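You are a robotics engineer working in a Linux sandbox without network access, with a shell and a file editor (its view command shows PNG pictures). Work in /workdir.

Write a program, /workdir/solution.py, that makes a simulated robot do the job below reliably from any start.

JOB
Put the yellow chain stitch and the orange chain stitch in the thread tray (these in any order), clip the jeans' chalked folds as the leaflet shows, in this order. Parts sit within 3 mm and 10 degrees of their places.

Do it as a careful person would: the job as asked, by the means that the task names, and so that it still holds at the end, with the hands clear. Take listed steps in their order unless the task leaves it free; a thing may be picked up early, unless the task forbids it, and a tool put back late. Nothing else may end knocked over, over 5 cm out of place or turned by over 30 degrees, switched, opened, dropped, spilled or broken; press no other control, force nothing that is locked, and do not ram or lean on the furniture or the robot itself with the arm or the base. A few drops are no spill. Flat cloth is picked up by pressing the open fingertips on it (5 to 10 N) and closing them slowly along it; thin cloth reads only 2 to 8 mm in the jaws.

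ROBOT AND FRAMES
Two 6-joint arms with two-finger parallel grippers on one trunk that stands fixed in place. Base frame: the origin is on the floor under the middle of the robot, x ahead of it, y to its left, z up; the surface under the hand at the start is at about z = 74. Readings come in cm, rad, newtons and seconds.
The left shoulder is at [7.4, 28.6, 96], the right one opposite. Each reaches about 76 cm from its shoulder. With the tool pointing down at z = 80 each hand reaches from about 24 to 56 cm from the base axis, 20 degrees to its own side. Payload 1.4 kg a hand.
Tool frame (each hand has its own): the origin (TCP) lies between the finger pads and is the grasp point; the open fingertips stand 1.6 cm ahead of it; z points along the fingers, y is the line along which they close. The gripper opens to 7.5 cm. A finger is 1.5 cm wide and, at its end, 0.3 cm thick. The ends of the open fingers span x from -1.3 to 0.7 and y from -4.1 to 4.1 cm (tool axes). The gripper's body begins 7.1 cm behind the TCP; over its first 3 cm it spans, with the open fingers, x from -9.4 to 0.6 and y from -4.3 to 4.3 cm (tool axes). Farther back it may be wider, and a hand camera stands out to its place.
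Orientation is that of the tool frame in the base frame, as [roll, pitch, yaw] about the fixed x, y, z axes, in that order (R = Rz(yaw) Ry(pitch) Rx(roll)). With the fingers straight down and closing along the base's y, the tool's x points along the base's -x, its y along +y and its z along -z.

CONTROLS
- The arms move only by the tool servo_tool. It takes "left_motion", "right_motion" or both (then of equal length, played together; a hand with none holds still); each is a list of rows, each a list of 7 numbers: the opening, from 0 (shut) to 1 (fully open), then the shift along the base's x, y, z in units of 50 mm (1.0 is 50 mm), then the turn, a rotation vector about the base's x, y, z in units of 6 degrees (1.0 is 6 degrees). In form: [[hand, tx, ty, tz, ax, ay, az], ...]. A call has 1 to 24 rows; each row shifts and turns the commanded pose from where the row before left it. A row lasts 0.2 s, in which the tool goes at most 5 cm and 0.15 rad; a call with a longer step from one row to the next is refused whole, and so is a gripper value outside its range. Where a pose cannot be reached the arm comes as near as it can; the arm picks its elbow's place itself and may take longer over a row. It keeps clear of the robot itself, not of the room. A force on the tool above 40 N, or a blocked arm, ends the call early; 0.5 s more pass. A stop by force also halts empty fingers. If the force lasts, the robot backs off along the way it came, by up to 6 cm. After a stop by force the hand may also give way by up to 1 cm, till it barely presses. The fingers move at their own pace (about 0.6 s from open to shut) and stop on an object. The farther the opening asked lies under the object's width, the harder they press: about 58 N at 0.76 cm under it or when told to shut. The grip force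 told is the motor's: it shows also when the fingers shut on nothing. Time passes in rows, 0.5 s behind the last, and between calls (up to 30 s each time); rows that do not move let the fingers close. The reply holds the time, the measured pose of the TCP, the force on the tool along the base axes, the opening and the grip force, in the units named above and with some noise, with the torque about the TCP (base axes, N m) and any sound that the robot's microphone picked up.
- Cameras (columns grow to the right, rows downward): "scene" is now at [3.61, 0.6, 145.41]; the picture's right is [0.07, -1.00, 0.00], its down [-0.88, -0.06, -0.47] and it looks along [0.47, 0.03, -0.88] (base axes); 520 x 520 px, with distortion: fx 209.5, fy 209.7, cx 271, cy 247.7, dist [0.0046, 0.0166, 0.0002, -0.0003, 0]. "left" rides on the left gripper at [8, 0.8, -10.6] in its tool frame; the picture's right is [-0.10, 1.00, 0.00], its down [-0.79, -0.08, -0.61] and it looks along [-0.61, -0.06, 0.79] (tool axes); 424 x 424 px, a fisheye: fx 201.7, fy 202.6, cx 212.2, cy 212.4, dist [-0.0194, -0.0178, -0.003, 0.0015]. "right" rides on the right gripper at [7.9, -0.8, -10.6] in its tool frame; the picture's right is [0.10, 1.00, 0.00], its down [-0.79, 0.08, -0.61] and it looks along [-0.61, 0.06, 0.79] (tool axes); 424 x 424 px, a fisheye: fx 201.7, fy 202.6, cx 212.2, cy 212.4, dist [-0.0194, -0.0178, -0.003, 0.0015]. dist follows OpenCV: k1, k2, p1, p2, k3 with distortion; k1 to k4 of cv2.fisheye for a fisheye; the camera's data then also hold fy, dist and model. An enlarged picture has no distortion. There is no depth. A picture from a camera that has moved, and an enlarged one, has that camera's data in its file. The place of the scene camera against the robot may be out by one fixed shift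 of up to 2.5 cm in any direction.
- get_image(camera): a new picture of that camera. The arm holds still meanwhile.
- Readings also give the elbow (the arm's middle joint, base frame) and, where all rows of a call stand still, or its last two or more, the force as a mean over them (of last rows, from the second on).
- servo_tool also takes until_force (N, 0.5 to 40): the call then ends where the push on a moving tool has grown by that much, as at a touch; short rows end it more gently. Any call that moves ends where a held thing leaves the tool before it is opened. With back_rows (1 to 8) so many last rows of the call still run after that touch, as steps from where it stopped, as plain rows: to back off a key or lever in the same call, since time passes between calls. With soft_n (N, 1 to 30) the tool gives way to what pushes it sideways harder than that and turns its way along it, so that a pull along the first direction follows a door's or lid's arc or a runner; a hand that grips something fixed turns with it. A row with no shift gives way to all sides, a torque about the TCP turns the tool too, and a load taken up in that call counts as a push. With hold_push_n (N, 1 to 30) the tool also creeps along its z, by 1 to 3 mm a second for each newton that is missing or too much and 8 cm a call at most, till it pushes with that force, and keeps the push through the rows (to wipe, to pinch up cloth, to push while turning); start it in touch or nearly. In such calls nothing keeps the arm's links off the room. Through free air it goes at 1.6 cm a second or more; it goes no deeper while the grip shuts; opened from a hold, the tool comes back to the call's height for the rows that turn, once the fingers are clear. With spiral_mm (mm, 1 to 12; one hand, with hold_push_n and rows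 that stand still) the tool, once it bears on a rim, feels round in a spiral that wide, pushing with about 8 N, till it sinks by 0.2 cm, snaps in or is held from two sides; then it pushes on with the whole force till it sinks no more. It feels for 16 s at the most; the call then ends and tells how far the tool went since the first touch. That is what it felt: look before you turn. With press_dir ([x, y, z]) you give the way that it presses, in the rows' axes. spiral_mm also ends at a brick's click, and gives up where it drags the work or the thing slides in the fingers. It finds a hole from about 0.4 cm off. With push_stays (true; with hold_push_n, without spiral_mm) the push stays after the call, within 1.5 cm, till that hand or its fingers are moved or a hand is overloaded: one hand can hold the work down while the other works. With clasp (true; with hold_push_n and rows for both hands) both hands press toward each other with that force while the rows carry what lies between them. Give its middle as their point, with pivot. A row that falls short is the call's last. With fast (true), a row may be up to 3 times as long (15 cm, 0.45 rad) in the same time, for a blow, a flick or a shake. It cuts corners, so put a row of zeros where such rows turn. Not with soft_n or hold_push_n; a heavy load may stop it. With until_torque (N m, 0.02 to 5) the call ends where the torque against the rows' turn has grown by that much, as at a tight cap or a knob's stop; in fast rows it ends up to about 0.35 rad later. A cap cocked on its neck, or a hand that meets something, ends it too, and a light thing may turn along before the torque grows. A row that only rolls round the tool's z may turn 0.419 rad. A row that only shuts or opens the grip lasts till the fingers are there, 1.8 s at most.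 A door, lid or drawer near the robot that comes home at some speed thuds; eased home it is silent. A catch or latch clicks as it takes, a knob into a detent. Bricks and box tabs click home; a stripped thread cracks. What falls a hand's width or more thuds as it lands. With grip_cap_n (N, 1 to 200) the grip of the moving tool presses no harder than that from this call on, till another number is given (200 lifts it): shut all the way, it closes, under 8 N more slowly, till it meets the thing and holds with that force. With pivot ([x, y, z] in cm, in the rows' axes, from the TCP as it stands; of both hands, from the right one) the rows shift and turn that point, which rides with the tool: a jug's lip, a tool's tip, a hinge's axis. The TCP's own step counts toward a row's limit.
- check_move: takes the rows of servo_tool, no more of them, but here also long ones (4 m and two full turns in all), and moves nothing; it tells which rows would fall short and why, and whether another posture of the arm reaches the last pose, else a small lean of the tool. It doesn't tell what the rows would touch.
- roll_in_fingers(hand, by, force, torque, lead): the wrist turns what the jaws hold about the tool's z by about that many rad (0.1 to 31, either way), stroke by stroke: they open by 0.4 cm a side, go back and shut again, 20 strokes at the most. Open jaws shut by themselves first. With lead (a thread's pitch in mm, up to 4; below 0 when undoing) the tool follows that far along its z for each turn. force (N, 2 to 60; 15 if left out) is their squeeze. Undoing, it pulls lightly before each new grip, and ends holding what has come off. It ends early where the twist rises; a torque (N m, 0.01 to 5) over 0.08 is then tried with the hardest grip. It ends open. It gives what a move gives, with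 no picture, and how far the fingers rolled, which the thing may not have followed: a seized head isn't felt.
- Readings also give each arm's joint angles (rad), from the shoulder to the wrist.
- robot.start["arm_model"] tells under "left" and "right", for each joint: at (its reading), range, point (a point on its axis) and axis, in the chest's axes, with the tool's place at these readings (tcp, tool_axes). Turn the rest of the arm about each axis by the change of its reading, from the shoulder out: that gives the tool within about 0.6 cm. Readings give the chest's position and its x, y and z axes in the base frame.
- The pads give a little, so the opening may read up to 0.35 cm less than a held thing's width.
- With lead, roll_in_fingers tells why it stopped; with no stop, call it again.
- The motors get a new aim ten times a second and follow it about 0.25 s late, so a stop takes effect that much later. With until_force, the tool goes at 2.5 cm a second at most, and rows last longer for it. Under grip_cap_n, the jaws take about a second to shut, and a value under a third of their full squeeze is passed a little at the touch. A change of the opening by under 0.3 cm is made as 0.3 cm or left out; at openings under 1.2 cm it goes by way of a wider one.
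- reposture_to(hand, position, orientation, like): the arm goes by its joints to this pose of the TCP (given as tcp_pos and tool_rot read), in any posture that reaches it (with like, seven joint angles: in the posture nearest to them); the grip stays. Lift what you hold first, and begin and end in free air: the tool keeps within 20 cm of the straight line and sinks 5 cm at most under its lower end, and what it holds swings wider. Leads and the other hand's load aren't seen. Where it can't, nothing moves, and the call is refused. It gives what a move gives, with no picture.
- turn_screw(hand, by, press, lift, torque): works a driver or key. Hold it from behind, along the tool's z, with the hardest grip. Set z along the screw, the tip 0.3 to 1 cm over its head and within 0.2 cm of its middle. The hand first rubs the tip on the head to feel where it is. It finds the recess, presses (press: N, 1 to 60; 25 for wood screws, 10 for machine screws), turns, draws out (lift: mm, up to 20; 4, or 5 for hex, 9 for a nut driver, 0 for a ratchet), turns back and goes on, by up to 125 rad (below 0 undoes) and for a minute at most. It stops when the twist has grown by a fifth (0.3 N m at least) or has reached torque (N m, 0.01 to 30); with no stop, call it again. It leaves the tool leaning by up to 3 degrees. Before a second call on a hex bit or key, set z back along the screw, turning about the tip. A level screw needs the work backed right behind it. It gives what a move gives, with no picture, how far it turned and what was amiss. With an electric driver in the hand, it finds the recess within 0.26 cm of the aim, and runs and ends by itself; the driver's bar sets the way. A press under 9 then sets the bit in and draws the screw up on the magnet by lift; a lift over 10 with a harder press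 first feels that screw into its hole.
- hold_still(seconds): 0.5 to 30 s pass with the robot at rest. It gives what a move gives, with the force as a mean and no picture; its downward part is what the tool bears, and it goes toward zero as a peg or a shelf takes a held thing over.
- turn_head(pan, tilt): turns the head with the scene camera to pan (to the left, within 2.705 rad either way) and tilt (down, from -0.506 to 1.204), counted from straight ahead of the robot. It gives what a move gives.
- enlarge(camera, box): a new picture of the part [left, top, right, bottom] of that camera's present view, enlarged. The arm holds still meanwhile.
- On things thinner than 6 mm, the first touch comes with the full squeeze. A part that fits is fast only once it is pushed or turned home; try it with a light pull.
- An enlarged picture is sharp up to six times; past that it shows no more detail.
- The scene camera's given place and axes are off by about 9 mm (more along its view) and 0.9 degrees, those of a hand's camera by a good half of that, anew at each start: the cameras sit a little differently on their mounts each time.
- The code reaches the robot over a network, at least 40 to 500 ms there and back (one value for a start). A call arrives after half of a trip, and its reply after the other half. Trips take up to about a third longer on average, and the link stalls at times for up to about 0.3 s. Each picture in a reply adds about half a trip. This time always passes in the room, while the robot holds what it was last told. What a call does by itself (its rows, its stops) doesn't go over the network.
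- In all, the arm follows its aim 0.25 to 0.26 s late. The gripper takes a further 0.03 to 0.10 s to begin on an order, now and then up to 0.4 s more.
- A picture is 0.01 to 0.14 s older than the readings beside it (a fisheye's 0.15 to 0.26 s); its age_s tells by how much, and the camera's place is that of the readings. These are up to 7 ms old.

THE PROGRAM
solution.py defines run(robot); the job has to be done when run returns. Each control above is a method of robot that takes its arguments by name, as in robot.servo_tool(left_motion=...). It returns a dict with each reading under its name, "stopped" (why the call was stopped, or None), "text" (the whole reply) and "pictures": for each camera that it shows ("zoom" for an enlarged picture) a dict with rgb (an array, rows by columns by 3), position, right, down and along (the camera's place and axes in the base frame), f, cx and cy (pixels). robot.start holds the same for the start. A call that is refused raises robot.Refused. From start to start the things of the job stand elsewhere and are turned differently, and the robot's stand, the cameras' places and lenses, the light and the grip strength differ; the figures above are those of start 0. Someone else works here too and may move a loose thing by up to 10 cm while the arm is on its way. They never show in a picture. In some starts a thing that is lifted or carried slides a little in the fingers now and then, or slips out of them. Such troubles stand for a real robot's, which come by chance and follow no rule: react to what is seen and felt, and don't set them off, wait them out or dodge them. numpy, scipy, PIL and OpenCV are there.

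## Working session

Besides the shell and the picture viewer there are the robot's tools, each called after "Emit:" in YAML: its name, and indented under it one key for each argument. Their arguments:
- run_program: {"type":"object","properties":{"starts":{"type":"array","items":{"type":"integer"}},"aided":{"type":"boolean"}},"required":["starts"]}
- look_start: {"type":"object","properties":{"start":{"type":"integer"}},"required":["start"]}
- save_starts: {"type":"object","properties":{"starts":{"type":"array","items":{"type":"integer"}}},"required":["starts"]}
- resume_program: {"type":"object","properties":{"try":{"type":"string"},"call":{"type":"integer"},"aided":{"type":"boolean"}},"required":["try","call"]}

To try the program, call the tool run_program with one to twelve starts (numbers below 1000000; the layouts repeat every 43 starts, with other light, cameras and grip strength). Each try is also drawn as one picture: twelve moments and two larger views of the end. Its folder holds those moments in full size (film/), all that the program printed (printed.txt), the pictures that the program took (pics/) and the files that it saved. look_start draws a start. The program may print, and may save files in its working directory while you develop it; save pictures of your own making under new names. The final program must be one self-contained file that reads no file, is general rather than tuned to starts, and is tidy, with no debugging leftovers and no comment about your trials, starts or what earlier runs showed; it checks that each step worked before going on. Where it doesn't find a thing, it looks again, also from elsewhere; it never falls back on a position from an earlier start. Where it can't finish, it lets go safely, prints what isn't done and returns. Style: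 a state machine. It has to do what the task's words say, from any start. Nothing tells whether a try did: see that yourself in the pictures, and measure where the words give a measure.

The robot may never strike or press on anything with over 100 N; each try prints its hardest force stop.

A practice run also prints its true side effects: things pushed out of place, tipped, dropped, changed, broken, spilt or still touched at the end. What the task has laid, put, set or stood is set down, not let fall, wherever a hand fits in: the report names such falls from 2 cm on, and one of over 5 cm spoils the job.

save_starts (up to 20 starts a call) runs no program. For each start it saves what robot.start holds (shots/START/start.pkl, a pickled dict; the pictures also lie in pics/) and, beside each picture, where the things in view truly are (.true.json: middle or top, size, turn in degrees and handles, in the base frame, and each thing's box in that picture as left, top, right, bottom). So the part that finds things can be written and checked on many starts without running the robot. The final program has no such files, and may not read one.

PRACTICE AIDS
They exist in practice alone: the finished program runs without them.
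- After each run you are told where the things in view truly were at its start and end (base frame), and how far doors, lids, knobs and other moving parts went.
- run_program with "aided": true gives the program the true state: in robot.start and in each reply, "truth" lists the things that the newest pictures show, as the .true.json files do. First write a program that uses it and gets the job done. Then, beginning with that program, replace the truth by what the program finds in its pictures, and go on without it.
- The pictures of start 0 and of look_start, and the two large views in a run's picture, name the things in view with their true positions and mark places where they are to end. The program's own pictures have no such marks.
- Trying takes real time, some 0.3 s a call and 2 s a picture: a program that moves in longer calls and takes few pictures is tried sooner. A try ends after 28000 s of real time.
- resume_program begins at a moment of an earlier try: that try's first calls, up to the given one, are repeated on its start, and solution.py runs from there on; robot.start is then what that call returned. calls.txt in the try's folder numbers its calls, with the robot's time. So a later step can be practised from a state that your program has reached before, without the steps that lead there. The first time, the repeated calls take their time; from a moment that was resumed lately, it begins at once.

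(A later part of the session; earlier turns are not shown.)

```bash
cd /workdir && ls && cat build.sh && cat /tmp/x.py && wc -l src/*.py && cat src/a_geometry.py src/b_view.py
```

```text
all.pkl
am.py
ba0.pkl
ba0.py
body.py
build.sh
cal0.py
dl.py
dv.py
ed.py
fit0.py
kin.py
lib0.py
lib1.py
m1.png
m2.png
m_l.png
m_r.png
m_scene.png
mont.py
off.py
ov.py
pics
resid.py
runs
runs_004_start0.pkl
runs_004_start0_b.pkl
runs_004_start3.pkl
runs_004_start3_b.pkl
shots
solution.py
src
src_v1
start0
t1.py
t10.py
t11.py
t12.py
t13.py
t14.py
t15.py
t16.py
t17.py
t18.py
t19.py
t2.py
t20.py
t21.py
t22.py
t23.py
t3.py
t4.py
t5.py
t6.py
t7.py
t8.py
t9.py
th0.pkl
th0.txt
th3.pkl
#!/bin/bash
# build.sh [extra dev lines]  |  build.sh final
cd /workdir
if [ "$1" = final ]; then cat src/[a-z]_*.py > solution.py; else cat src/[a-z]_*.py src/dev_wrap.py > solution.py; echo -e "$1" >> solution.py; fi
python -c "import solution" && wc -l solution.py
DEV.stop=lambda j,n:j.tries['get the threads into the tray']>14 or DEV.spy.calls>1000
hook(Job,'set_clip',lambda r,j:j.station.look_past(j.grasp.arm,j.goal[:3,3]+corners((2.5,2.5,2))))
  130 src/a_geometry.py
  255 src/b_view.py
  295 src/c_arm.py
   63 src/d_terrain.py
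   83 src/dev_survey.py
   95 src/dev_wrap.py
  161 src/e_clips.py
   55 src/f_threads.py
  129 src/g_plan.py
  175 src/h_station.py
  429 src/i_job.py
 1870 total
"""Pull two chain stitches out of a pair of jeans, lay them in the tray, then clip the chalked folds.

Lengths are in cm. Poses are 4x4 matrices in the board frame: x and y count from the middle of
the board (+y towards the tray), z from the floor. The board's printed grid and the jeans' marks
locate every picture, and these located pictures calibrate the arms as the job goes on.
"""
import copy
import itertools
from collections import Counter, namedtuple

import cv2
import numpy as np
from scipy.ndimage import gaussian_filter1d, maximum_filter1d, minimum_filter1d
from scipy.optimize import least_squares
from scipy.sparse.csgraph import connected_components
from scipy.spatial.distance import cdist
from scipy.spatial.transform import Rotation

# ---------------------------------------------------------------- shapes of the things

TABLE_Z, MAT_Z, JEANS_Z = 74.0, 74.9, 77.7
WALL_Y = -64.0
MAT_HALF = (16.5, 36.5)
GRID_PITCH = (1.946, 1.974)
RACKS = ((12.0, -25.0), (9.0, -32.0))             # half length along x, y
RACK_TOP = 76.1
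TRAY_Y, TRAY_HALF, TRAY_FLOOR, TRAY_RIM = 30.0, (13.1, 6.0), 75.3, 77.1
JEANS_SIDE = ((0, -9.3), (2.5, -18), (15, -18), (15.3, -4), (15, 3), (13.5, 11), (13.4, 15))
JEANS_SHAPE = JEANS_SIDE + tuple((-x, y) for x, y in JEANS_SIDE[:0:-1])
FOLDS = ((0.0, -8.0, 14.3, 79.6), (7.8, 4.0, 14.3, 78.9), (-7.8, 4.0, 14.3, 78.9))   # x, y from, y to, top
SEAM_X, SEAM_END = 1.1, 10.65                     # where the chain stitches leave their seams
STRAND_CELL = 0.25
THREAD_LENGTH, THREAD_OPENING = 26.0, 2.2
CLIP_SIZE = {'red': np.array([1.5, 1.1, 4.6]), 'green': np.array([1.3, 1.1, 3.6])}   # along slot, across, up
JAW_LENGTH = {'red': 2.1, 'green': 1.5}
MARKS = {'red': [(0.0, 12.0 - 4.21 * k) for k in range(5)],
         'green': [(x, y) for x in (7.8, -7.8) for y in (12.2, 7.3)]}

FINGER_PROFILE = ((1.6, 0.25), (-0.4, 0.65), (-2.4, 1.4), (-5.4, 2.9), (-7.1, 2.9))   # tool z, thickness
FINGER_FRONT = 0.65                               # tool x of the fingers' edge that faces the camera
FINGERTIPS = [(FINGER_FRONT, 0, FINGER_PROFILE[0][0])]
PINCH = np.array([0.0, 0.0, 0.95])                # where the fingers hold a thing, in the tool frame
FULL_OPENING, PAD_GIVE = 7.5, 0.06
UP = np.array([0.0, 0.0, 1.0])
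RANDOM = np.random.default_rng(0)


# ---------------------------------------------------------------- poses

def turn(vector):
    """Rotation matrices for rotation vectors of any batch shape."""
    vector = np.asarray(vector, float)
    return Rotation.from_rotvec(vector.reshape(-1, 3).copy()).as_matrix().reshape(vector.shape + (3,))


def rigid(rotation=np.eye(3), position=(0, 0, 0)):
    position = np.asarray(position, float)
    pose = np.zeros(np.broadcast_shapes(rotation.shape[:-2], position.shape[:-1]) + (4, 4))
    pose[..., :3, :3], pose[..., :3, 3], pose[..., 3, 3] = rotation, position, 1
    return pose


def planar(place):
    """Poses for places (x, y, yaw)."""
    place = np.asarray(place, float)
    return rigid(turn(place * UP), place * (1, 1, 0))


def inverse(pose):
    return np.linalg.inv(pose)


def apply(pose, points):
    """Points (n, 3) carried by poses (..., 4, 4)."""
    return np.asarray(points, float) @ pose[..., :3, :3].swapaxes(-1, -2) + pose[..., None, :3, 3]


def nudge(pose, step):
    """The pose shifted by step[:3] and turned about its own origin by step[3:]."""
    step = np.asarray(step, float)
    return rigid(turn(step[..., 3:]) @ pose[..., :3, :3], pose[..., :3, 3] + step[..., :3])


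def gap(goal, pose):
    """The step that nudges pose onto goal."""
    rotation = goal[..., :3, :3] @ pose[..., :3, :3].swapaxes(-1, -2)
    vector = Rotation.from_matrix(rotation.reshape(-1, 3, 3)).as_rotvec().reshape(rotation.shape[:-1])
    return np.concatenate([goal[..., :3, 3] - pose[..., :3, 3], vector], -1)


def raised(pose, height):
    return rigid(position=np.multiply.outer(height, UP)) @ pose


def pointing(heading, tilt):
    """Tool rotation whose fingers lean from straight down by tilt towards heading (degrees)."""
    return (turn(np.multiply.outer(np.radians(heading), UP))
            @ turn(np.multiply.outer(np.radians(tilt), (0, -1, 0))) @ np.diag([-1.0, 1, -1]))


def dot(a, b):
    return (a * b).sum(-1)


def length(vector):
    return np.linalg.norm(vector, axis=-1)


def lattice(*axes):
    return np.stack(np.meshgrid(*axes, indexing='ij'), -1).reshape(-1, len(axes)).astype(float)


def corners(half):
    return lattice(*[(-h, h) for h in half])


def hand_parts(opening):
    """Point clouds (tool frame) of the hand's convex parts that the hand's camera can see."""
    depths, thickness = np.array(FINGER_PROFILE[::-1]).T
    parts = []
    for side in (-1, 1):
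        for levels in ((1.6, 1.0, 0.3, -0.4), (-0.4, -1.4, -2.4), (-2.4, -3.9, -5.4, -7.1)):
            parts.append(np.array([
                (x, side * (opening / 2 + y), z) for z in levels
                for x in np.linspace(FINGER_FRONT, z - 1.85, 2 + int((1.6 - z) * 0.7))
                for y in (0, np.interp(z, depths, thickness))]))
    parts.append(lattice(np.linspace(-9.4, 0.6, 6), np.linspace(-4.5, 4.5, 7), (-7.1, -10.1)))
    parts.append(lattice((-8.5, -4.4, -0.3), (-4, 0, 4), (-10.1, -15, -20, -25)))
    return parts


# ---------------------------------------------------------------- pictures and where they were taken

class View:
    """A picture with its lens and the camera's pose."""

    def __init__(self, picture, pose):
        self.picture, self.pose = picture, pose
        self.rgb = picture['rgb'].astype(np.float32)
        self.log = np.log(cv2.GaussianBlur(self.rgb, (0, 0), 0.7) + 10)
        self.fisheye = picture.get('model') == 'fisheye'
        self.centre = np.array([picture['cx'], picture['cy']]) - 0.5
        self.clear = np.ones(self.rgb.shape[:2], np.float32)        # 1 where the picture shows the room
        if self.fisheye:
            self.clear[length(np.indices(self.clear.shape).T - self.centre) > len(self.clear) / 2 - 6] = 0

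    def project(self, points, pose=None):
        x, y, z = np.moveaxis(apply(inverse(self.pose if pose is None else pose), points), -1, 0)
        lens = self.picture
        if self.fisheye:
            radius = np.hypot(x, y) + 1e-9
            angle = np.arctan2(radius, z)
            bend = np.polyval([*lens['dist'][::-1], 1], np.minimum(angle, 1.2) ** 2)
            scale = angle * bend / radius
        else:
            scale = 1 / np.maximum(z, 0.1)
        return np.stack([lens['f'] * x * scale, lens.get('fy', lens['f']) * y * scale], -1) + self.centre

    def pixels_per_cm(self, point):
        offset = apply(inverse(self.pose), [point])[0]
        return self.picture['f'] / (length(offset) if self.fisheye else max(offset[2], 1))

    def hit(self, pixels, terrain, heights):
        """Where the rays through pixels of an enlarged picture meet a height map."""
        rays = np.c_[pixels - self.centre, np.full(len(pixels), self.picture['f'])] @ self.pose[:3, :3].T
        levels = np.arange(80, TABLE_Z - 0.1, -0.08)
        path = self.pose[:3, 3] + rays[:, None] * ((levels - self.pose[2, 3]) / np.minimum(rays[:, 2:], -1))[..., None]
        return path[np.arange(len(path)), (levels <= terrain.height(heights, path) + 0.1).argmax(1)]

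    def paint(self, image, points, value, pose=None):
        """Fill the outline of a convex body."""
        pixels = np.clip(self.project(points, pose), -2000, 2000)
        cv2.fillConvexPoly(image, cv2.convexHull(np.round(pixels * 8).astype(np.int32)), value, shift=3)

    def footprint(self, points):
        """An image that is 1 within the outline of those points that lie ahead of the camera."""
        image, ahead = np.zeros_like(self.clear), apply(inverse(self.pose), points)[:, 2] > 1
        if ahead.any():
            self.paint(image, points[ahead], 1)
        return image

    def hide_hand(self, opening, eye):
        for part in hand_parts(opening):
            self.paint(self.clear, part, 0, eye)
        self.clear = cv2.erode(self.clear, np.ones((5, 5)), borderValue=0)

    def without(self, bodies):
        """A copy of the view in which whatever lies behind these convex bodies does not count."""
        view = copy.copy(self)
        view.clear = self.clear * np.prod([1 - self.footprint(points) for points in bodies], 0, np.float32)
        return view

    def shows(self, points, pose=None):
        return sample(self.clear, self.project(points, pose)) > 0.99


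def sample(image, pixels):
    """Image values at pixels (..., 2); zero outside the image."""
    count = pixels.size // 2
    flat = np.zeros((count // 1024 + 1, 1024, 2), np.float32)
    flat.reshape(-1, 2)[:count] = np.clip(pixels, -1e4, 1e4).reshape(-1, 2)
    values = cv2.remap(image, flat, None, cv2.INTER_LINEAR).reshape((-1,) + image.shape[2:])
    return values[:count].reshape(pixels.shape[:-1] + image.shape[2:])


def reported_pose(picture):
    axes = np.array([picture['right'], picture['down'], picture['along']], float).T
    return rigid(Rotation.from_matrix(axes).as_matrix(), picture['position'])


def along(segments, z, spacing):
    """Points on level segments, and the normals to their right."""
    points, normals = [], []
    for a, b in np.array(segments, float):
        count = max(1, round(length(b - a) / spacing))
        points += [(*(a + (b - a) * (k + 0.5) / count), z) for k in range(count)]
        normals += [np.array([b[1] - a[1], a[0] - b[0], 0]) / length(b - a)] * count
    return np.array(points), np.array(normals)


def ring(polygon):
    return list(zip(polygon, polygon[1:] + polygon[:1]))


def rectangle(half_x, half_y, x=0.0, y=0.0):
    return [(x + half_x, y - half_y), (x + half_x, y + half_y), (x - half_x, y + half_y), (x - half_x, y - half_y)]


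BRIGHT, RED, BLUE = np.full(3, 1 / 3), np.array([1.0, 0, 0]), np.array([-0.5, -0.5, 1])

# Outlines for a rough search: points, normals, and the colour that grows along the normals.
Outline = namedtuple('Outline', 'points normals colour')
MAT_OUTLINE = Outline(*along(ring(rectangle(*MAT_HALF)), MAT_Z, 2.5), BRIGHT * 2)
JEANS_OUTLINE = Outline(*along(ring(JEANS_SHAPE), MAT_Z + 1.4, 2.5), BLUE * -6)
TRAY_OUTLINE = Outline(*along(ring(rectangle(*TRAY_HALF)), TRAY_RIM - 1, 2.5), BRIGHT * -2)

# Lines for the exact fit: a step grows along the normal, a ridge is a bright line; width in cm.
Lines = namedtuple('Lines', 'points normals colour is_ridge width contrast on_jeans')
RIM_SIDES, RIM_ENDS = (Lines(*along(ring(rectangle(*MAT_HALF))[k::2], MAT_Z, 0.5), RED, False, 0.03, 0.04, False)
                       for k in (0, 1))
GRID = Lines(*along([((k * GRID_PITCH[0], -35.5), (k * GRID_PITCH[0], 35.5)) for k in range(-8, 9)]
                    + [((-15.5, k * GRID_PITCH[1]), (15.5, k * GRID_PITCH[1])) for k in range(-18, 19)], MAT_Z, 0.5),
             BRIGHT, True, 0.05, 0.008, False)
WAISTBAND = Lines(*along([((a, 11.26), (b, 11.26)) for a, b in ((-12, -9), (-6.8, -2), (2, 6.8), (9, 12))],
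                         JEANS_Z - 0.05, 0.15), BRIGHT, False, 0.2, 0.04, True)
CHALK = Lines(*along([((a, y), (a + 1.2, y)) for a in (-3, 1.8) for y in (12.0, 3.47, -0.53)], JEANS_Z - 0.05, 0.1),
              BRIGHT, True, 0.35, 0.03, True)
LINES = (GRID, RIM_SIDES, RIM_ENDS, WAISTBAND, CHALK)


def search(score, spread, batch=400):
    """Cross-entropy search for the best scoring parameters, which lie about spread from zero."""
    mean, covariance = np.zeros(len(spread)), np.diag(np.square(spread))
    for count in [3 * batch] + [batch] * (3 + int(1.4 * len(spread))):
        trials = RANDOM.multivariate_normal(mean, covariance, count)
        best = trials[np.argsort(score(trials) - length(trials / spread) ** 2)[-6 - batch // 16:]]
        mean, covariance = best.mean(0), 0.3 * covariance + np.cov(best.T)
    return mean


def search_outlines(view, outlines, poses_for, spread):
    """Search for the parameters whose camera pose best fits the outlines.

    Returns the parameters, and the mean contrast across the outlines that are in sight (1 at best).
    """
    def contrast(poses):
        total, seen = 0, 0
        for (points, normals, _), image in zip(outlines, images):
            for reach in (0.7, 1.5, 3.0):
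                inner, outer = (sample(image, view.project(points + normals * d, poses)) for d in (-reach, reach))
                valid = inner[..., 1] * outer[..., 1] > 0.99
                total = total + (np.tanh(outer[..., 0] - inner[..., 0]) * valid).sum(-1)
                seen = seen + valid.sum(-1)
        return total, seen

    images = [np.dstack([view.log @ outline.colour, view.clear]).astype(np.float32) for outline in outlines]
    mean = search(lambda trials: contrast(poses_for(trials))[0], spread)
    total, seen = contrast(poses_for(mean))
    return mean, total / max(seen, 60)


def unobstructed(view, lines, tray):
    """Which points of the lines the camera should see."""
    visible, camera = view.shows(lines.points), view.pose[:3, 3]
    if not lines.on_jeans:
        for share in (0.1, 0.6):
            ray = lines.points + (camera - lines.points) * share * (JEANS_Z - MAT_Z) / (camera[2] - MAT_Z)
            visible &= (np.abs(ray[:, :2] - (0, -1.5)) > (15.3, 16.6)).any(1)
            visible &= (np.abs(apply(inverse(tray), ray)[:, :2]) > TRAY_HALF).any(1)
    return visible


Sighting = namedtuple('Sighting', 'view lines points pixels normals scale weights sought')


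def find_lines(view, lines, tray, reach):
    """Look across each visible line point, reach cm to both sides, for the line itself."""
    visible = unobstructed(view, lines, tray)
    points, normals = lines.points[visible], lines.normals[visible]
    pixels = view.project(points)
    tangent = view.project(points + 0.01 * np.cross(UP, normals)) - pixels
    tangent /= length(tangent)[:, None] + 1e-12
    across = tangent[:, ::-1] * (-1, 1)
    scale = dot(view.project(points + 0.01 * normals) - pixels, across) * 100
    across *= (np.sign(scale) * np.maximum(0.5, np.abs(scale) * lines.width / 3))[:, None]
    scale = np.abs(scale)
    samples = np.maximum(3, reach * scale / length(across))
    offsets = np.arange(-int(samples.max(initial=3)) - 8, int(samples.max(initial=3)) + 9)
    tracks = pixels[:, None] + offsets[:, None] * across[:, None]
    colours = sum(sample(view.rgb, tracks + k * tangent[:, None]) for k in (-2, -1, 0, 1, 2)) / 5 + 8
    profile = np.log(colours @ lines.colour)
    if lines.is_ridge:
        response = gaussian_filter1d(profile, 1.5, 1) - gaussian_filter1d(profile, 5, 1)
    else:
        response = gaussian_filter1d(profile, 2, 1, order=1)
    usable = minimum_filter1d(sample(view.clear, tracks), 9, 1) > 0.99
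    if lines is GRID and len(points):
        tint = colours / colours.mean(2, keepdims=True)
        usable &= maximum_filter1d(length(tint - np.median(tint[:, len(offsets) // 2], 0)), 13, 1) < 0.2
        usable &= maximum_filter1d(profile, 17, 1) - minimum_filter1d(profile, 17, 1) < 0.5
    peak = (response * (usable & (np.abs(offsets) <= samples[:, None])))[:, 1:-1].argmax(1) + 1
    rows = np.arange(len(points))
    before, top, after = (response[rows, peak + k] for k in (-1, 0, 1))
    found = (top > lines.contrast) & (top >= before) & (top >= after) & usable[rows, peak] & (peak > 1)
    sought = (scale > (1.5 / lines.width if lines.on_jeans else 2)) & usable[:, len(offsets) // 2]
    found &= sought
    shift = offsets[peak] + 0.5 * (before - after) / np.minimum(before - 2 * top + after, -1e-9)
    return Sighting(view, lines, points[found], (pixels + shift[:, None] * across)[found],
                    (across / dot(across, across)[:, None])[found], (scale / length(across))[found],
                    np.minimum(top / (3 * lines.contrast), 1)[found], sought.sum())


Fix = namedtuple('Fix', 'pose information good')


def fit_lines(views, spread, tray):
    """Refine the common camera pose of the views, whose standard deviation is spread, on the lines they show.

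    The fix is good if a fair share of each kind of line then lies where it belongs.
    """
    def sight(reach):
        return [find_lines(view, lines, tray, reach) for view in views for lines in LINES]

    def misfit(sighting, step):
        return dot(sighting.view.project(sighting.points, nudge(start, step)) - sighting.pixels, sighting.normals)

    start, step, stiffness = views[0].pose, np.zeros(6), np.diag(spread ** -2.0)
    for reach, tolerance in ((0.9, 0.3), (0.9, 0.15), (0.6, 0.06), (0.15, 0.0)):
        sightings = sight(reach)
        weights = np.concatenate([s.weights for s in sightings]) / 8
        noise = np.maximum(1.2, tolerance * np.concatenate([s.scale for s in sightings]))
        errors, *nearby = (np.concatenate([misfit(s, step + e) for s in sightings]) for e in 1e-4 * np.eye(7, 6, -1))
        slopes = (np.array(nearby) - errors).T * 1e4
        for _ in range(8):
            weighted = slopes.T * weights / (noise * (1 + (errors / noise) ** 2)) ** 2
            information = weighted @ slopes
            change = -np.linalg.solve(information + stiffness, weighted @ errors + stiffness @ step)
            step, errors = step + change, errors + slopes @ change
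        for view in views:
            view.pose = nudge(start, step)

    tally = np.array([((np.abs(misfit(s, step)) < np.maximum(2, 0.08 * s.scale)).sum(),
                       len(s.points) if s.lines is GRID else s.sought) for s in sight(0.9)])
    hits, sought = tally.reshape(len(views), -1, 2).sum(0).T
    good = hits.sum() > 60 and hits[0] >= 0.45 * sought[0] - 10 and (hits >= 0.35 * sought - 8).all()
    return Fix(views[0].pose, information, good)


def find_fingertips(views, eye, opening):
    """The middle between the open fingertips in the camera's frame, from pictures with varied backgrounds."""
    def contrast(shifts):
        total = 0
        for view in views:
            pixels, ahead = (view.project(outline + d, rigid(position=shifts) @ eye) for d in (0, 0.01 * tangents))
            across = (ahead - pixels)[..., ::-1] * (-1, 1) / length(ahead - pixels)[..., None]
            for reach in (1, 3, 9):
                step = sample(view.log, pixels + reach * across) - sample(view.log, pixels - reach * across)
                total = total + np.tanh(1.5 * length(step)).sum(-1)
        return total

    edge = np.array([(FINGER_FRONT, 0.6, -0.4), (FINGER_FRONT, 0.23, 1.6), (FINGER_FRONT, 0, 1.6),
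                     (-0.3, 0, 1.6), (-2.3, 0, -0.4)]) + (0, opening / 2, 0)
    outline = np.vstack([np.linspace(a, b, 12)[1:-1] * (1, side, 1) for side in (-1, 1) for a, b in zip(edge, edge[1:])])
    tangents = np.repeat([(b - a) * (1, side, 1) for side in (-1, 1) for a, b in zip(edge, edge[1:])], 10, 0)
    return apply(inverse(rigid(position=search(contrast, np.full(3, 0.8))) @ eye), FINGERTIPS)[0]
```

```bash
cd /workdir && cat src/c_arm.py src/d_terrain.py
```

```text
# ---------------------------------------------------------------- an arm and its calibration

class Kinematics:
    """Closed-form joint angles, axes and room to spare for tool poses as the motors read them."""

    def __init__(self, model, chest):
        moving = [k for k, axis in enumerate(model['axis']) if length(axis) > 0.5]
        points = np.array(model['point'])[moving] + chest
        tool = rigid(np.array(model['tool_axes']).T, np.add(model['tcp'], chest))
        wrist = points[5] + tool[:3, 2] * dot(points[4] - points[5], tool[:3, 2])
        self.base = np.array([*points[0, :2], points[1, 2]])
        self.offset = length(points[1] - self.base)
        self.links = length(np.diff([*points[1:4], wrist], axis=0))
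        self.wrist = apply(inverse(tool), [wrist])
        ranges = np.array(model['range'])[moving]
        self.limits = ranges - ranges.mean(1, keepdims=True)
        self.reference = (tool, *self.solve(tool)[:3])
        self.limits[1:4] = (ranges + (self.reference[1] - np.array(model['at'])[moving])[:, None])[1:4]
        self.limits[2, 0] = 0.2

    def solve(self, tool):
        """Joint angles, points on the joints' axes, the axes, and how far the arm is from straight."""
        upper, fore, hand = self.links
        wrist, x, z = apply(tool, self.wrist)[..., 0, :], tool[..., :3, 0], tool[..., :3, 2]
        outward = (wrist - self.base) * (1, 1, 0)
        outward /= length(outward)[..., None]
        sideways = np.cross(UP, outward)

        def direction(angle):
            return np.sin(angle)[..., None] * outward + np.cos(angle)[..., None] * UP

        pitch = np.arctan2(dot(z, outward), z[..., 2]) % (2 * np.pi)
        swivel = np.cross(direction(pitch), sideways)
        shoulder, carpus = self.base + self.offset * outward, wrist - hand * direction(pitch)
        span = length(carpus - shoulder)
        bend = np.arccos(np.clip((span ** 2 - upper ** 2 - fore ** 2) / (2 * upper * fore), -1, 1))
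        lean = (np.arctan2(dot(carpus - shoulder, outward), (carpus - shoulder)[..., 2])
                - np.arctan2(fore * np.sin(bend), upper + fore * np.cos(bend)))
        angles = np.stack([np.arctan2(outward[..., 1], outward[..., 0]), lean, bend, pitch - lean - bend,
                           np.arcsin(np.clip(dot(z, sideways), -1, 1)),
                           np.arctan2(dot(np.cross(-swivel, x), z), dot(-swivel, x))], -1)
        points = np.broadcast_arrays(self.base, shoulder, shoulder + upper * direction(lean), carpus, wrist, wrist)
        axes = np.broadcast_arrays(UP, sideways, sideways, sideways, swivel, z)
        return angles, np.stack(points, -2), np.stack(axes, -2), upper + fore - span

    def slack(self, tool):
        """Distance to the nearest limit of reach, roughly in cm; negative where out of reach."""
        angles, _, _, stretch = self.solve(tool)
        room = np.minimum(angles - self.limits[:, 0], self.limits[:, 1] - angles)[..., [0, 1, 3, 4, 5]].min(-1)
        return np.minimum(np.minimum(stretch, 15 * room), 15 * (self.limits[2, 1] - angles[..., 2])) - 0.3

    def forward(self, angles):
        """The tool's pose for these angles, each kept within its range."""
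        tool, known, points, axes = self.reference
        return self.swing(tool, points, axes, np.clip(angles, *(self.limits + (0.015, -0.015)).T) - known)

    def within_reach(self, tool):
        return np.where(self.slack(tool)[..., None, None] > 0, tool, self.forward(self.solve(tool)[0]))

    @staticmethod
    def swing(tool, points, axes, change):
        """The tool's pose once the joints have turned by change."""
        rotations = turn(axes * change[..., None])
        joints = rigid(rotations, points - (rotations @ points[..., None])[..., 0])
        for k in range(5, -1, -1):
            tool = joints[..., k, :, :] @ tool
        return tool


class Calibration:
    """Maps the poses that the motors read to true poses in the board frame.

    The unknowns are the joints' offsets, their sag per cm of the hand's lever, the stand of the arm
    and the seat of the camera. What they leave unexplained in the last picture is applied near it.
    """
    SPREAD = np.repeat([0.05, 0.0006, 2.5, 0.5, 0.004, 0.015, 0.8, 0.01], [6, 6, 2, 1, 2, 1, 3, 3])
    PLAY = np.repeat([0.1, 0.004], 3)             # scatter of a single pose about the model

    def __init__(self, kinematics, nominal_eye):
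        self.kinematics, self.nominal_eye = kinematics, nominal_eye
        self.tips = None                          # the fingertips' place in the camera's frame
        self.reset(np.eye(4))

    def reset(self, board):
        self.stand = inverse(board) @ rigid(position=self.kinematics.base)
        self.values, self.covariance = np.zeros(24), np.eye(24)
        self.sightings, self.last, self.rest = [], np.eye(4), np.zeros(6)

    def eye(self, values=None):
        return nudge(self.nominal_eye, (self.values if values is None else values)[18:])

    def model(self, read, values):
        _, points, axes, _ = self.kinematics.solve(read)
        lever = dot(np.cross(UP, apply(read, [(-3.5, 0, -11)]) - points), axes)
        tool = self.kinematics.swing(read, points, axes, values[:6] + values[6:12] * lever)
        return nudge(self.stand, values[12:18]) @ rigid(position=-self.kinematics.base) @ tool

    def true(self, read):
        distance = length(gap(read, self.last) / np.repeat([12, 0.5], 3))
        return nudge(self.model(read, self.values), np.multiply.outer(np.exp(-distance ** 2), self.rest))

    def read(self, true):
        to_base = rigid(position=self.kinematics.base) @ inverse(self.stand)
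        read = to_base @ true
        for _ in range(4):
            read = nudge(read, gap(to_base @ true, to_base @ self.true(read)))
        return read

    def uncertainty(self, read):
        """Standard deviation of the camera's pose that the model gives for this reading."""
        poses = np.array([self.model(read, values) @ self.eye(values)
                          for values in self.values + 1e-3 * np.eye(25, 24) * self.SPREAD])
        slopes = gap(poses[:24], poses[24]).T * 1e3
        return np.hypot(np.sqrt(np.diag(slopes @ self.covariance @ slopes.T)), 1.5 * self.PLAY)

    def learn(self, read, fix):
        covariance = np.linalg.inv(fix.information + np.diag((100 * self.PLAY) ** -2)) + np.diag(self.PLAY ** 2)
        self.sightings.append((read, fix.pose, np.linalg.inv(np.linalg.cholesky(covariance))))
        reads, cameras, whitening = map(np.array, zip(*self.sightings))

        def misfit(scaled):
            values = scaled * self.SPREAD
            errors = (whitening @ gap(cameras, self.model(reads, values) @ self.eye(values))[..., None])[..., 0]
            errors /= (1 + dot(errors, errors)[:, None] / 16) ** 0.25
            tips = [] if self.tips is None else (apply(inverse(self.eye(values)), FINGERTIPS)[0] - self.tips) / 0.02
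            return np.r_[errors.ravel(), tips, scaled]

        result = least_squares(misfit, self.values / self.SPREAD, max_nfev=8)
        self.values, self.covariance = result.x * self.SPREAD, np.linalg.inv(result.jac.T @ result.jac)
        self.last, self.rest = read, gap(fix.pose @ inverse(self.eye()), self.model(read, self.values))


def straight(start, goal, pace=1.0):
    """Poses along a straight move, about pace cm apart; the start itself is left out."""
    step = gap(goal, start)
    count = max(1, int(np.ceil(max(length(step[:3]) / pace, length(step[3:]) / 0.1))))
    return nudge(start, np.linspace(0, 1, count + 1)[1:, None] * step)


class Blocked(Exception):
    """A move did not get where it was meant to."""


class Arm:
    """Moves one hand. Its methods take true poses; the rows sent to the robot are worked out from them."""
    SLAB_FRONT, SLAB_TOP, LINK_RADIUS = 18.5, 83.5, 8.0
    BULGES = ((0, 0, 0), (-9.4, 0, -7.1), (-9.4, 0, -10.1), (-8.5, 0, -20), (9.5, 0, -11))

    def __init__(self, robot, side):
        self.robot, self.side, self.readings = robot, side, robot.start
        self.kinematics = Kinematics(robot.start['arm_model'][side], robot.start['chest position'])
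        eye = inverse(self.reading()) @ reported_pose(robot.start['pictures'][side])
        self.calibration = Calibration(self.kinematics, eye)
        self.command, self.opening = self.reading(), self.width()
        self.parked = False

    def reading(self):
        rotation = Rotation.from_euler('xyz', self.readings[self.side + '_tool_rot']).as_matrix()
        return rigid(rotation, self.readings[self.side + '_tcp_pos'])

    def width(self):
        return self.readings[self.side + '_grip_width']

    def pose(self):
        return self.calibration.true(self.reading())

    def joints(self, read, true):
        """Where shoulder, elbow and the wrist's two joints are, given the tool's poses as read and in truth."""
        return apply(true @ inverse(read), self.kinematics.solve(read)[1][..., 1:5, :])

    def room(self, read, true):
        """How far the hand keeps from the slab that carries the arms, and the links from the wall."""
        x, _, z = np.moveaxis(apply(read, self.BULGES), -1, 0)
        from_slab = np.maximum(x - self.SLAB_FRONT, z - self.SLAB_TOP).min(-1)
        return np.minimum(from_slab, self.joints(read, true)[..., 1].min(-1) - self.LINK_RADIUS - WALL_Y)

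    def slack(self, poses):
        read = self.calibration.read(poses)
        return np.minimum(self.kinematics.slack(read), self.room(read, poses))

    def parts(self, opening):
        """Point clouds (tool frame) of the hand's convex parts, its camera and the camera's stalk."""
        eye = self.calibration.eye()
        camera = apply(eye, lattice((-1.8, 0, 1.8), (-1.8, 0, 1.8), (-2.5, 0.5)))
        stalk = np.linspace(eye[:3, 3], (0, 0, -13), 6)[:, None] + lattice((0,), (-0.8, 0.8), (-0.8, 0.8))
        return [*hand_parts(opening), camera, stalk.reshape(-1, 3)]

    def hull(self, opening):
        return np.vstack(self.parts(opening))

    def bodies(self):
        """Point clouds of all the arm's convex parts, as it stands."""
        joints = self.joints(self.reading(), self.pose())[:, None] + corners((3.5, 3.5, 3.5))
        return [*map(np.vstack, zip(joints, joints[1:])), *(apply(self.pose(), part) for part in self.parts(self.width()))]

    def play(self, commands, **options):
        """Send commanded poses, one a row. Raises Blocked where the arm stops or stays far behind."""
        self.parked = False
        for first in range(0, len(commands), 24):
            chunk = np.array([self.command, *commands[first:first + 24]])
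            steps = gap(chunk[1:], chunk[:-1]) / np.repeat([5, np.radians(6)], 3)
            rows = [[min(self.opening / FULL_OPENING, 1.0), *map(float, step)] for step in steps]
            self.readings = self.robot.servo_tool(**{self.side + '_motion': rows}, **options)
            self.command = chunk[-1]
            lag = gap(self.command, self.reading())
            if self.readings['stopped']:
                self.command = self.reading()
                raise Blocked(self.readings['stopped'])
            if length(lag[:3]) > 2.5 or length(lag[3:]) > 0.15:
                raise Blocked('the hand stayed behind')

    def grip(self, opening, **options):
        self.opening = opening
        self.play([self.command] * 2, **options)

    def rest(self, seconds=0.5):
        """Wait in free air until the hand has come to rest. Later moves count from where it is then."""
        for _ in range(8):
            before = self.reading()
            self.readings = self.robot.hold_still(seconds=seconds)
            if length(gap(self.reading(), before)[:3]) < 0.02:
                break
        self.command = self.reading()

    def glide(self, *goals, pace=1.0):
        """Move in straight lines through the goals, pace cm a row."""
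        path = [self.command]
        for goal in goals:
            path += list(straight(path[-1], self.calibration.read(goal), pace))
        self.play(self.kinematics.within_reach(np.array(path[1:] + path[-1:])))

    def shift(self, step, twist=(0, 0, 0)):
        """Shift and turn the command in the board's axes, keeping whatever lead it has over the hand."""
        axes = self.calibration.stand[:3, :3]
        goal = nudge(self.command, np.r_[step @ axes, twist @ axes])
        self.play([*straight(self.command, goal), goal])

    def miss(self, goal, point):
        """How far a point of the tool is from where it would be at the goal."""
        return (apply(goal, [point]) - apply(self.pose(), [point]))[0]

    def lead(self):
        """How far the command lies beyond the hand."""
        return gap(self.command, self.reading())[:3]

    def settle(self, goal, point=PINCH):
        """Lead the command past the goal until friction lets a point of the tool arrive."""
        step = gap(goal, self.pose())
        if length(step[3:]) > 0.025:
            self.shift(step[:3], step[3:])
        for _ in range(4):
            miss = self.miss(goal, point)
            if length(miss * (1, 1, 0.6)) < 0.14 or length(self.lead()) > 1.2:
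                break
            self.shift(0.85 * miss)

    def leaning(self, position, heading):
        """The most upright tool pose at position, with this heading, that is well within reach."""
        tilts = np.arange(-25, 46, 2.5)
        poses = rigid(pointing(heading, tilts), position)
        return poses[(np.abs(tilts - 5) - 50 * np.minimum(self.slack(poses), 1.5)).argmin()]

    def arc(self, start, goal):
        """Commands for a swing by the joints that sags no lower than the straight line."""
        first, last = self.kinematics.solve(np.array([start, goal]))[0]
        share = np.linspace(0, 1, 41)[:, None]
        path = self.kinematics.forward(first + share * (last - first))
        steps = gap(path[1:], path[:-1])
        count = 2 + int(60 * max(length(steps[:, :3]).max() / 3.6, length(steps[:, 3:]).max() / 0.12))
        share = np.linspace(0, 1, count + 1)[1:, None]
        share = share ** 2 * (3 - 2 * share)
        path = self.kinematics.forward(first + share * (last - first))
        floor = start[2, 3] + share[:, 0] * (goal[2, 3] - start[2, 3])
        return self.kinematics.within_reach(raised(path, np.maximum(0, floor - path[:, 2, 3])))

    def travel(self, goal, clearance):
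        """Go up, across and down to goal, no higher than needed. clearance rates a path of true poses."""
        start, goal = self.command, self.kinematics.within_reach(self.calibration.read(goal))
        routes = []
        for level in min(start[2, 3], goal[2, 3]) + np.arange(0, 30):
            a, b = (self.kinematics.within_reach(raised(pose, max(0, level - pose[2, 3]))) for pose in (start, goal))
            read = np.array([a, *self.arc(a, b)])
            true = self.calibration.true(read)
            routes.append((min(clearance(true) - 1.2, self.room(read, true).min() + 0.3), a, read[1:], b))
            if routes[-1][0] > 0:
                break
        _, a, across, b = max(routes, key=lambda route: route[0])
        path = list(across)
        if length(gap(a, start)) > 0.01:
            path = [*self.kinematics.within_reach(straight(start, a, 1.5)), a] + path
        if length(gap(b, goal)) > 0.01:
            path += [b, *self.kinematics.within_reach(straight(b, goal, 1.5))]
        self.play(path + [goal])


# ---------------------------------------------------------------- what stands in the way

class Terrain:
    """Height maps of the table: ground is what a clip stands on, solid is all that a hand must clear."""
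    CELL, CORNER, SHAPE = 0.25, np.array([-80.0, -100.0]), (560, 800)

    def __init__(self, tray, clips=()):
        self.ground = np.full(self.SHAPE, TABLE_Z, np.float32)
        self.fill(self.ground, rectangle(MAT_HALF[0] + 0.5, MAT_HALF[1] + 0.5), MAT_Z)
        self.fill(self.ground, rectangle(*TRAY_HALF), TRAY_FLOOR, tray)
        self.fill(self.ground, JEANS_SHAPE, JEANS_Z)
        self.fixed = self.ground.copy()
        for half, y in RACKS:
            self.fill(self.fixed, rectangle(half, 0.15, y=y), RACK_TOP)
        self.fill(self.fixed, rectangle(*TRAY_HALF), TRAY_RIM, tray)
        self.fixed[self.cells(rectangle(*np.subtract(TRAY_HALF, 0.9)), tray)] = TRAY_FLOOR
        for x, first, last, top in FOLDS:
            self.fill(self.fixed, rectangle(0.15, (last - first) / 2, x, (first + last) / 2), top)
        self.solid = self.fixed.copy()
        self.fill(self.solid, rectangle(15, 45, 35, 25), 101)                  # the leaflet behind the board
        self.fill(self.solid, rectangle(70, 15, -10, WALL_Y - 15), 200)
        for clip in clips:
            points = clip.corners()
            self.fill(self.solid, cv2.convexHull(np.float32(points[:, :2]))[:, 0], points[:, 2].max())
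        self.grown = {}

    def cells(self, polygon, frame):
        points = apply(frame, np.c_[polygon, np.zeros(len(polygon))])[:, :2]
        mask = np.zeros(self.SHAPE, np.uint8)
        cv2.fillPoly(mask, [np.round((points - self.CORNER)[:, ::-1] / self.CELL * 8).astype(np.int32)], 1, shift=3)
        return mask > 0

    def fill(self, heights, polygon, z, frame=np.eye(4)):
        np.maximum(heights, z, out=heights, where=self.cells(polygon, frame))

    def height(self, heights, points):
        index = np.clip(np.round((points[..., :2] - self.CORNER) / self.CELL), 0, np.subtract(self.SHAPE, 1)).astype(int)
        return heights[index[..., 0], index[..., 1]]

    def drape(self):
        """The heights at which a limp thread lies over the fixed things."""
        heights = self.fixed
        for _ in range(9):
            heights = np.maximum(heights, cv2.dilate(heights, np.ones((3, 3))) - 1.7 * self.CELL)
        return heights

    def hides(self, points, camera):
        """Which points the fixed things hide from a camera."""
        rays = (camera - points) / length(camera - points)[:, None]
        path = points + np.arange(0.4, 8, 0.2)[:, None, None] * rays
        return (self.height(self.fixed, path) > path[..., 2]).any(0)

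    def clearance(self, poses, points, margin):
        """For each pose, the least height of the points over what lies within margin beside them.

        A negative margin lets them brush past edges.
        """
        if margin not in self.grown:
            kernel = cv2.getStructuringElement(cv2.MORPH_ELLIPSE, (2 * round(abs(margin) / self.CELL) + 1,) * 2)
            self.grown[margin] = (cv2.dilate if margin > 0 else cv2.erode)(self.solid, kernel)
        points = apply(poses, points)
        return (points[..., 2] - self.height(self.grown[margin], points)).min(-1)
```

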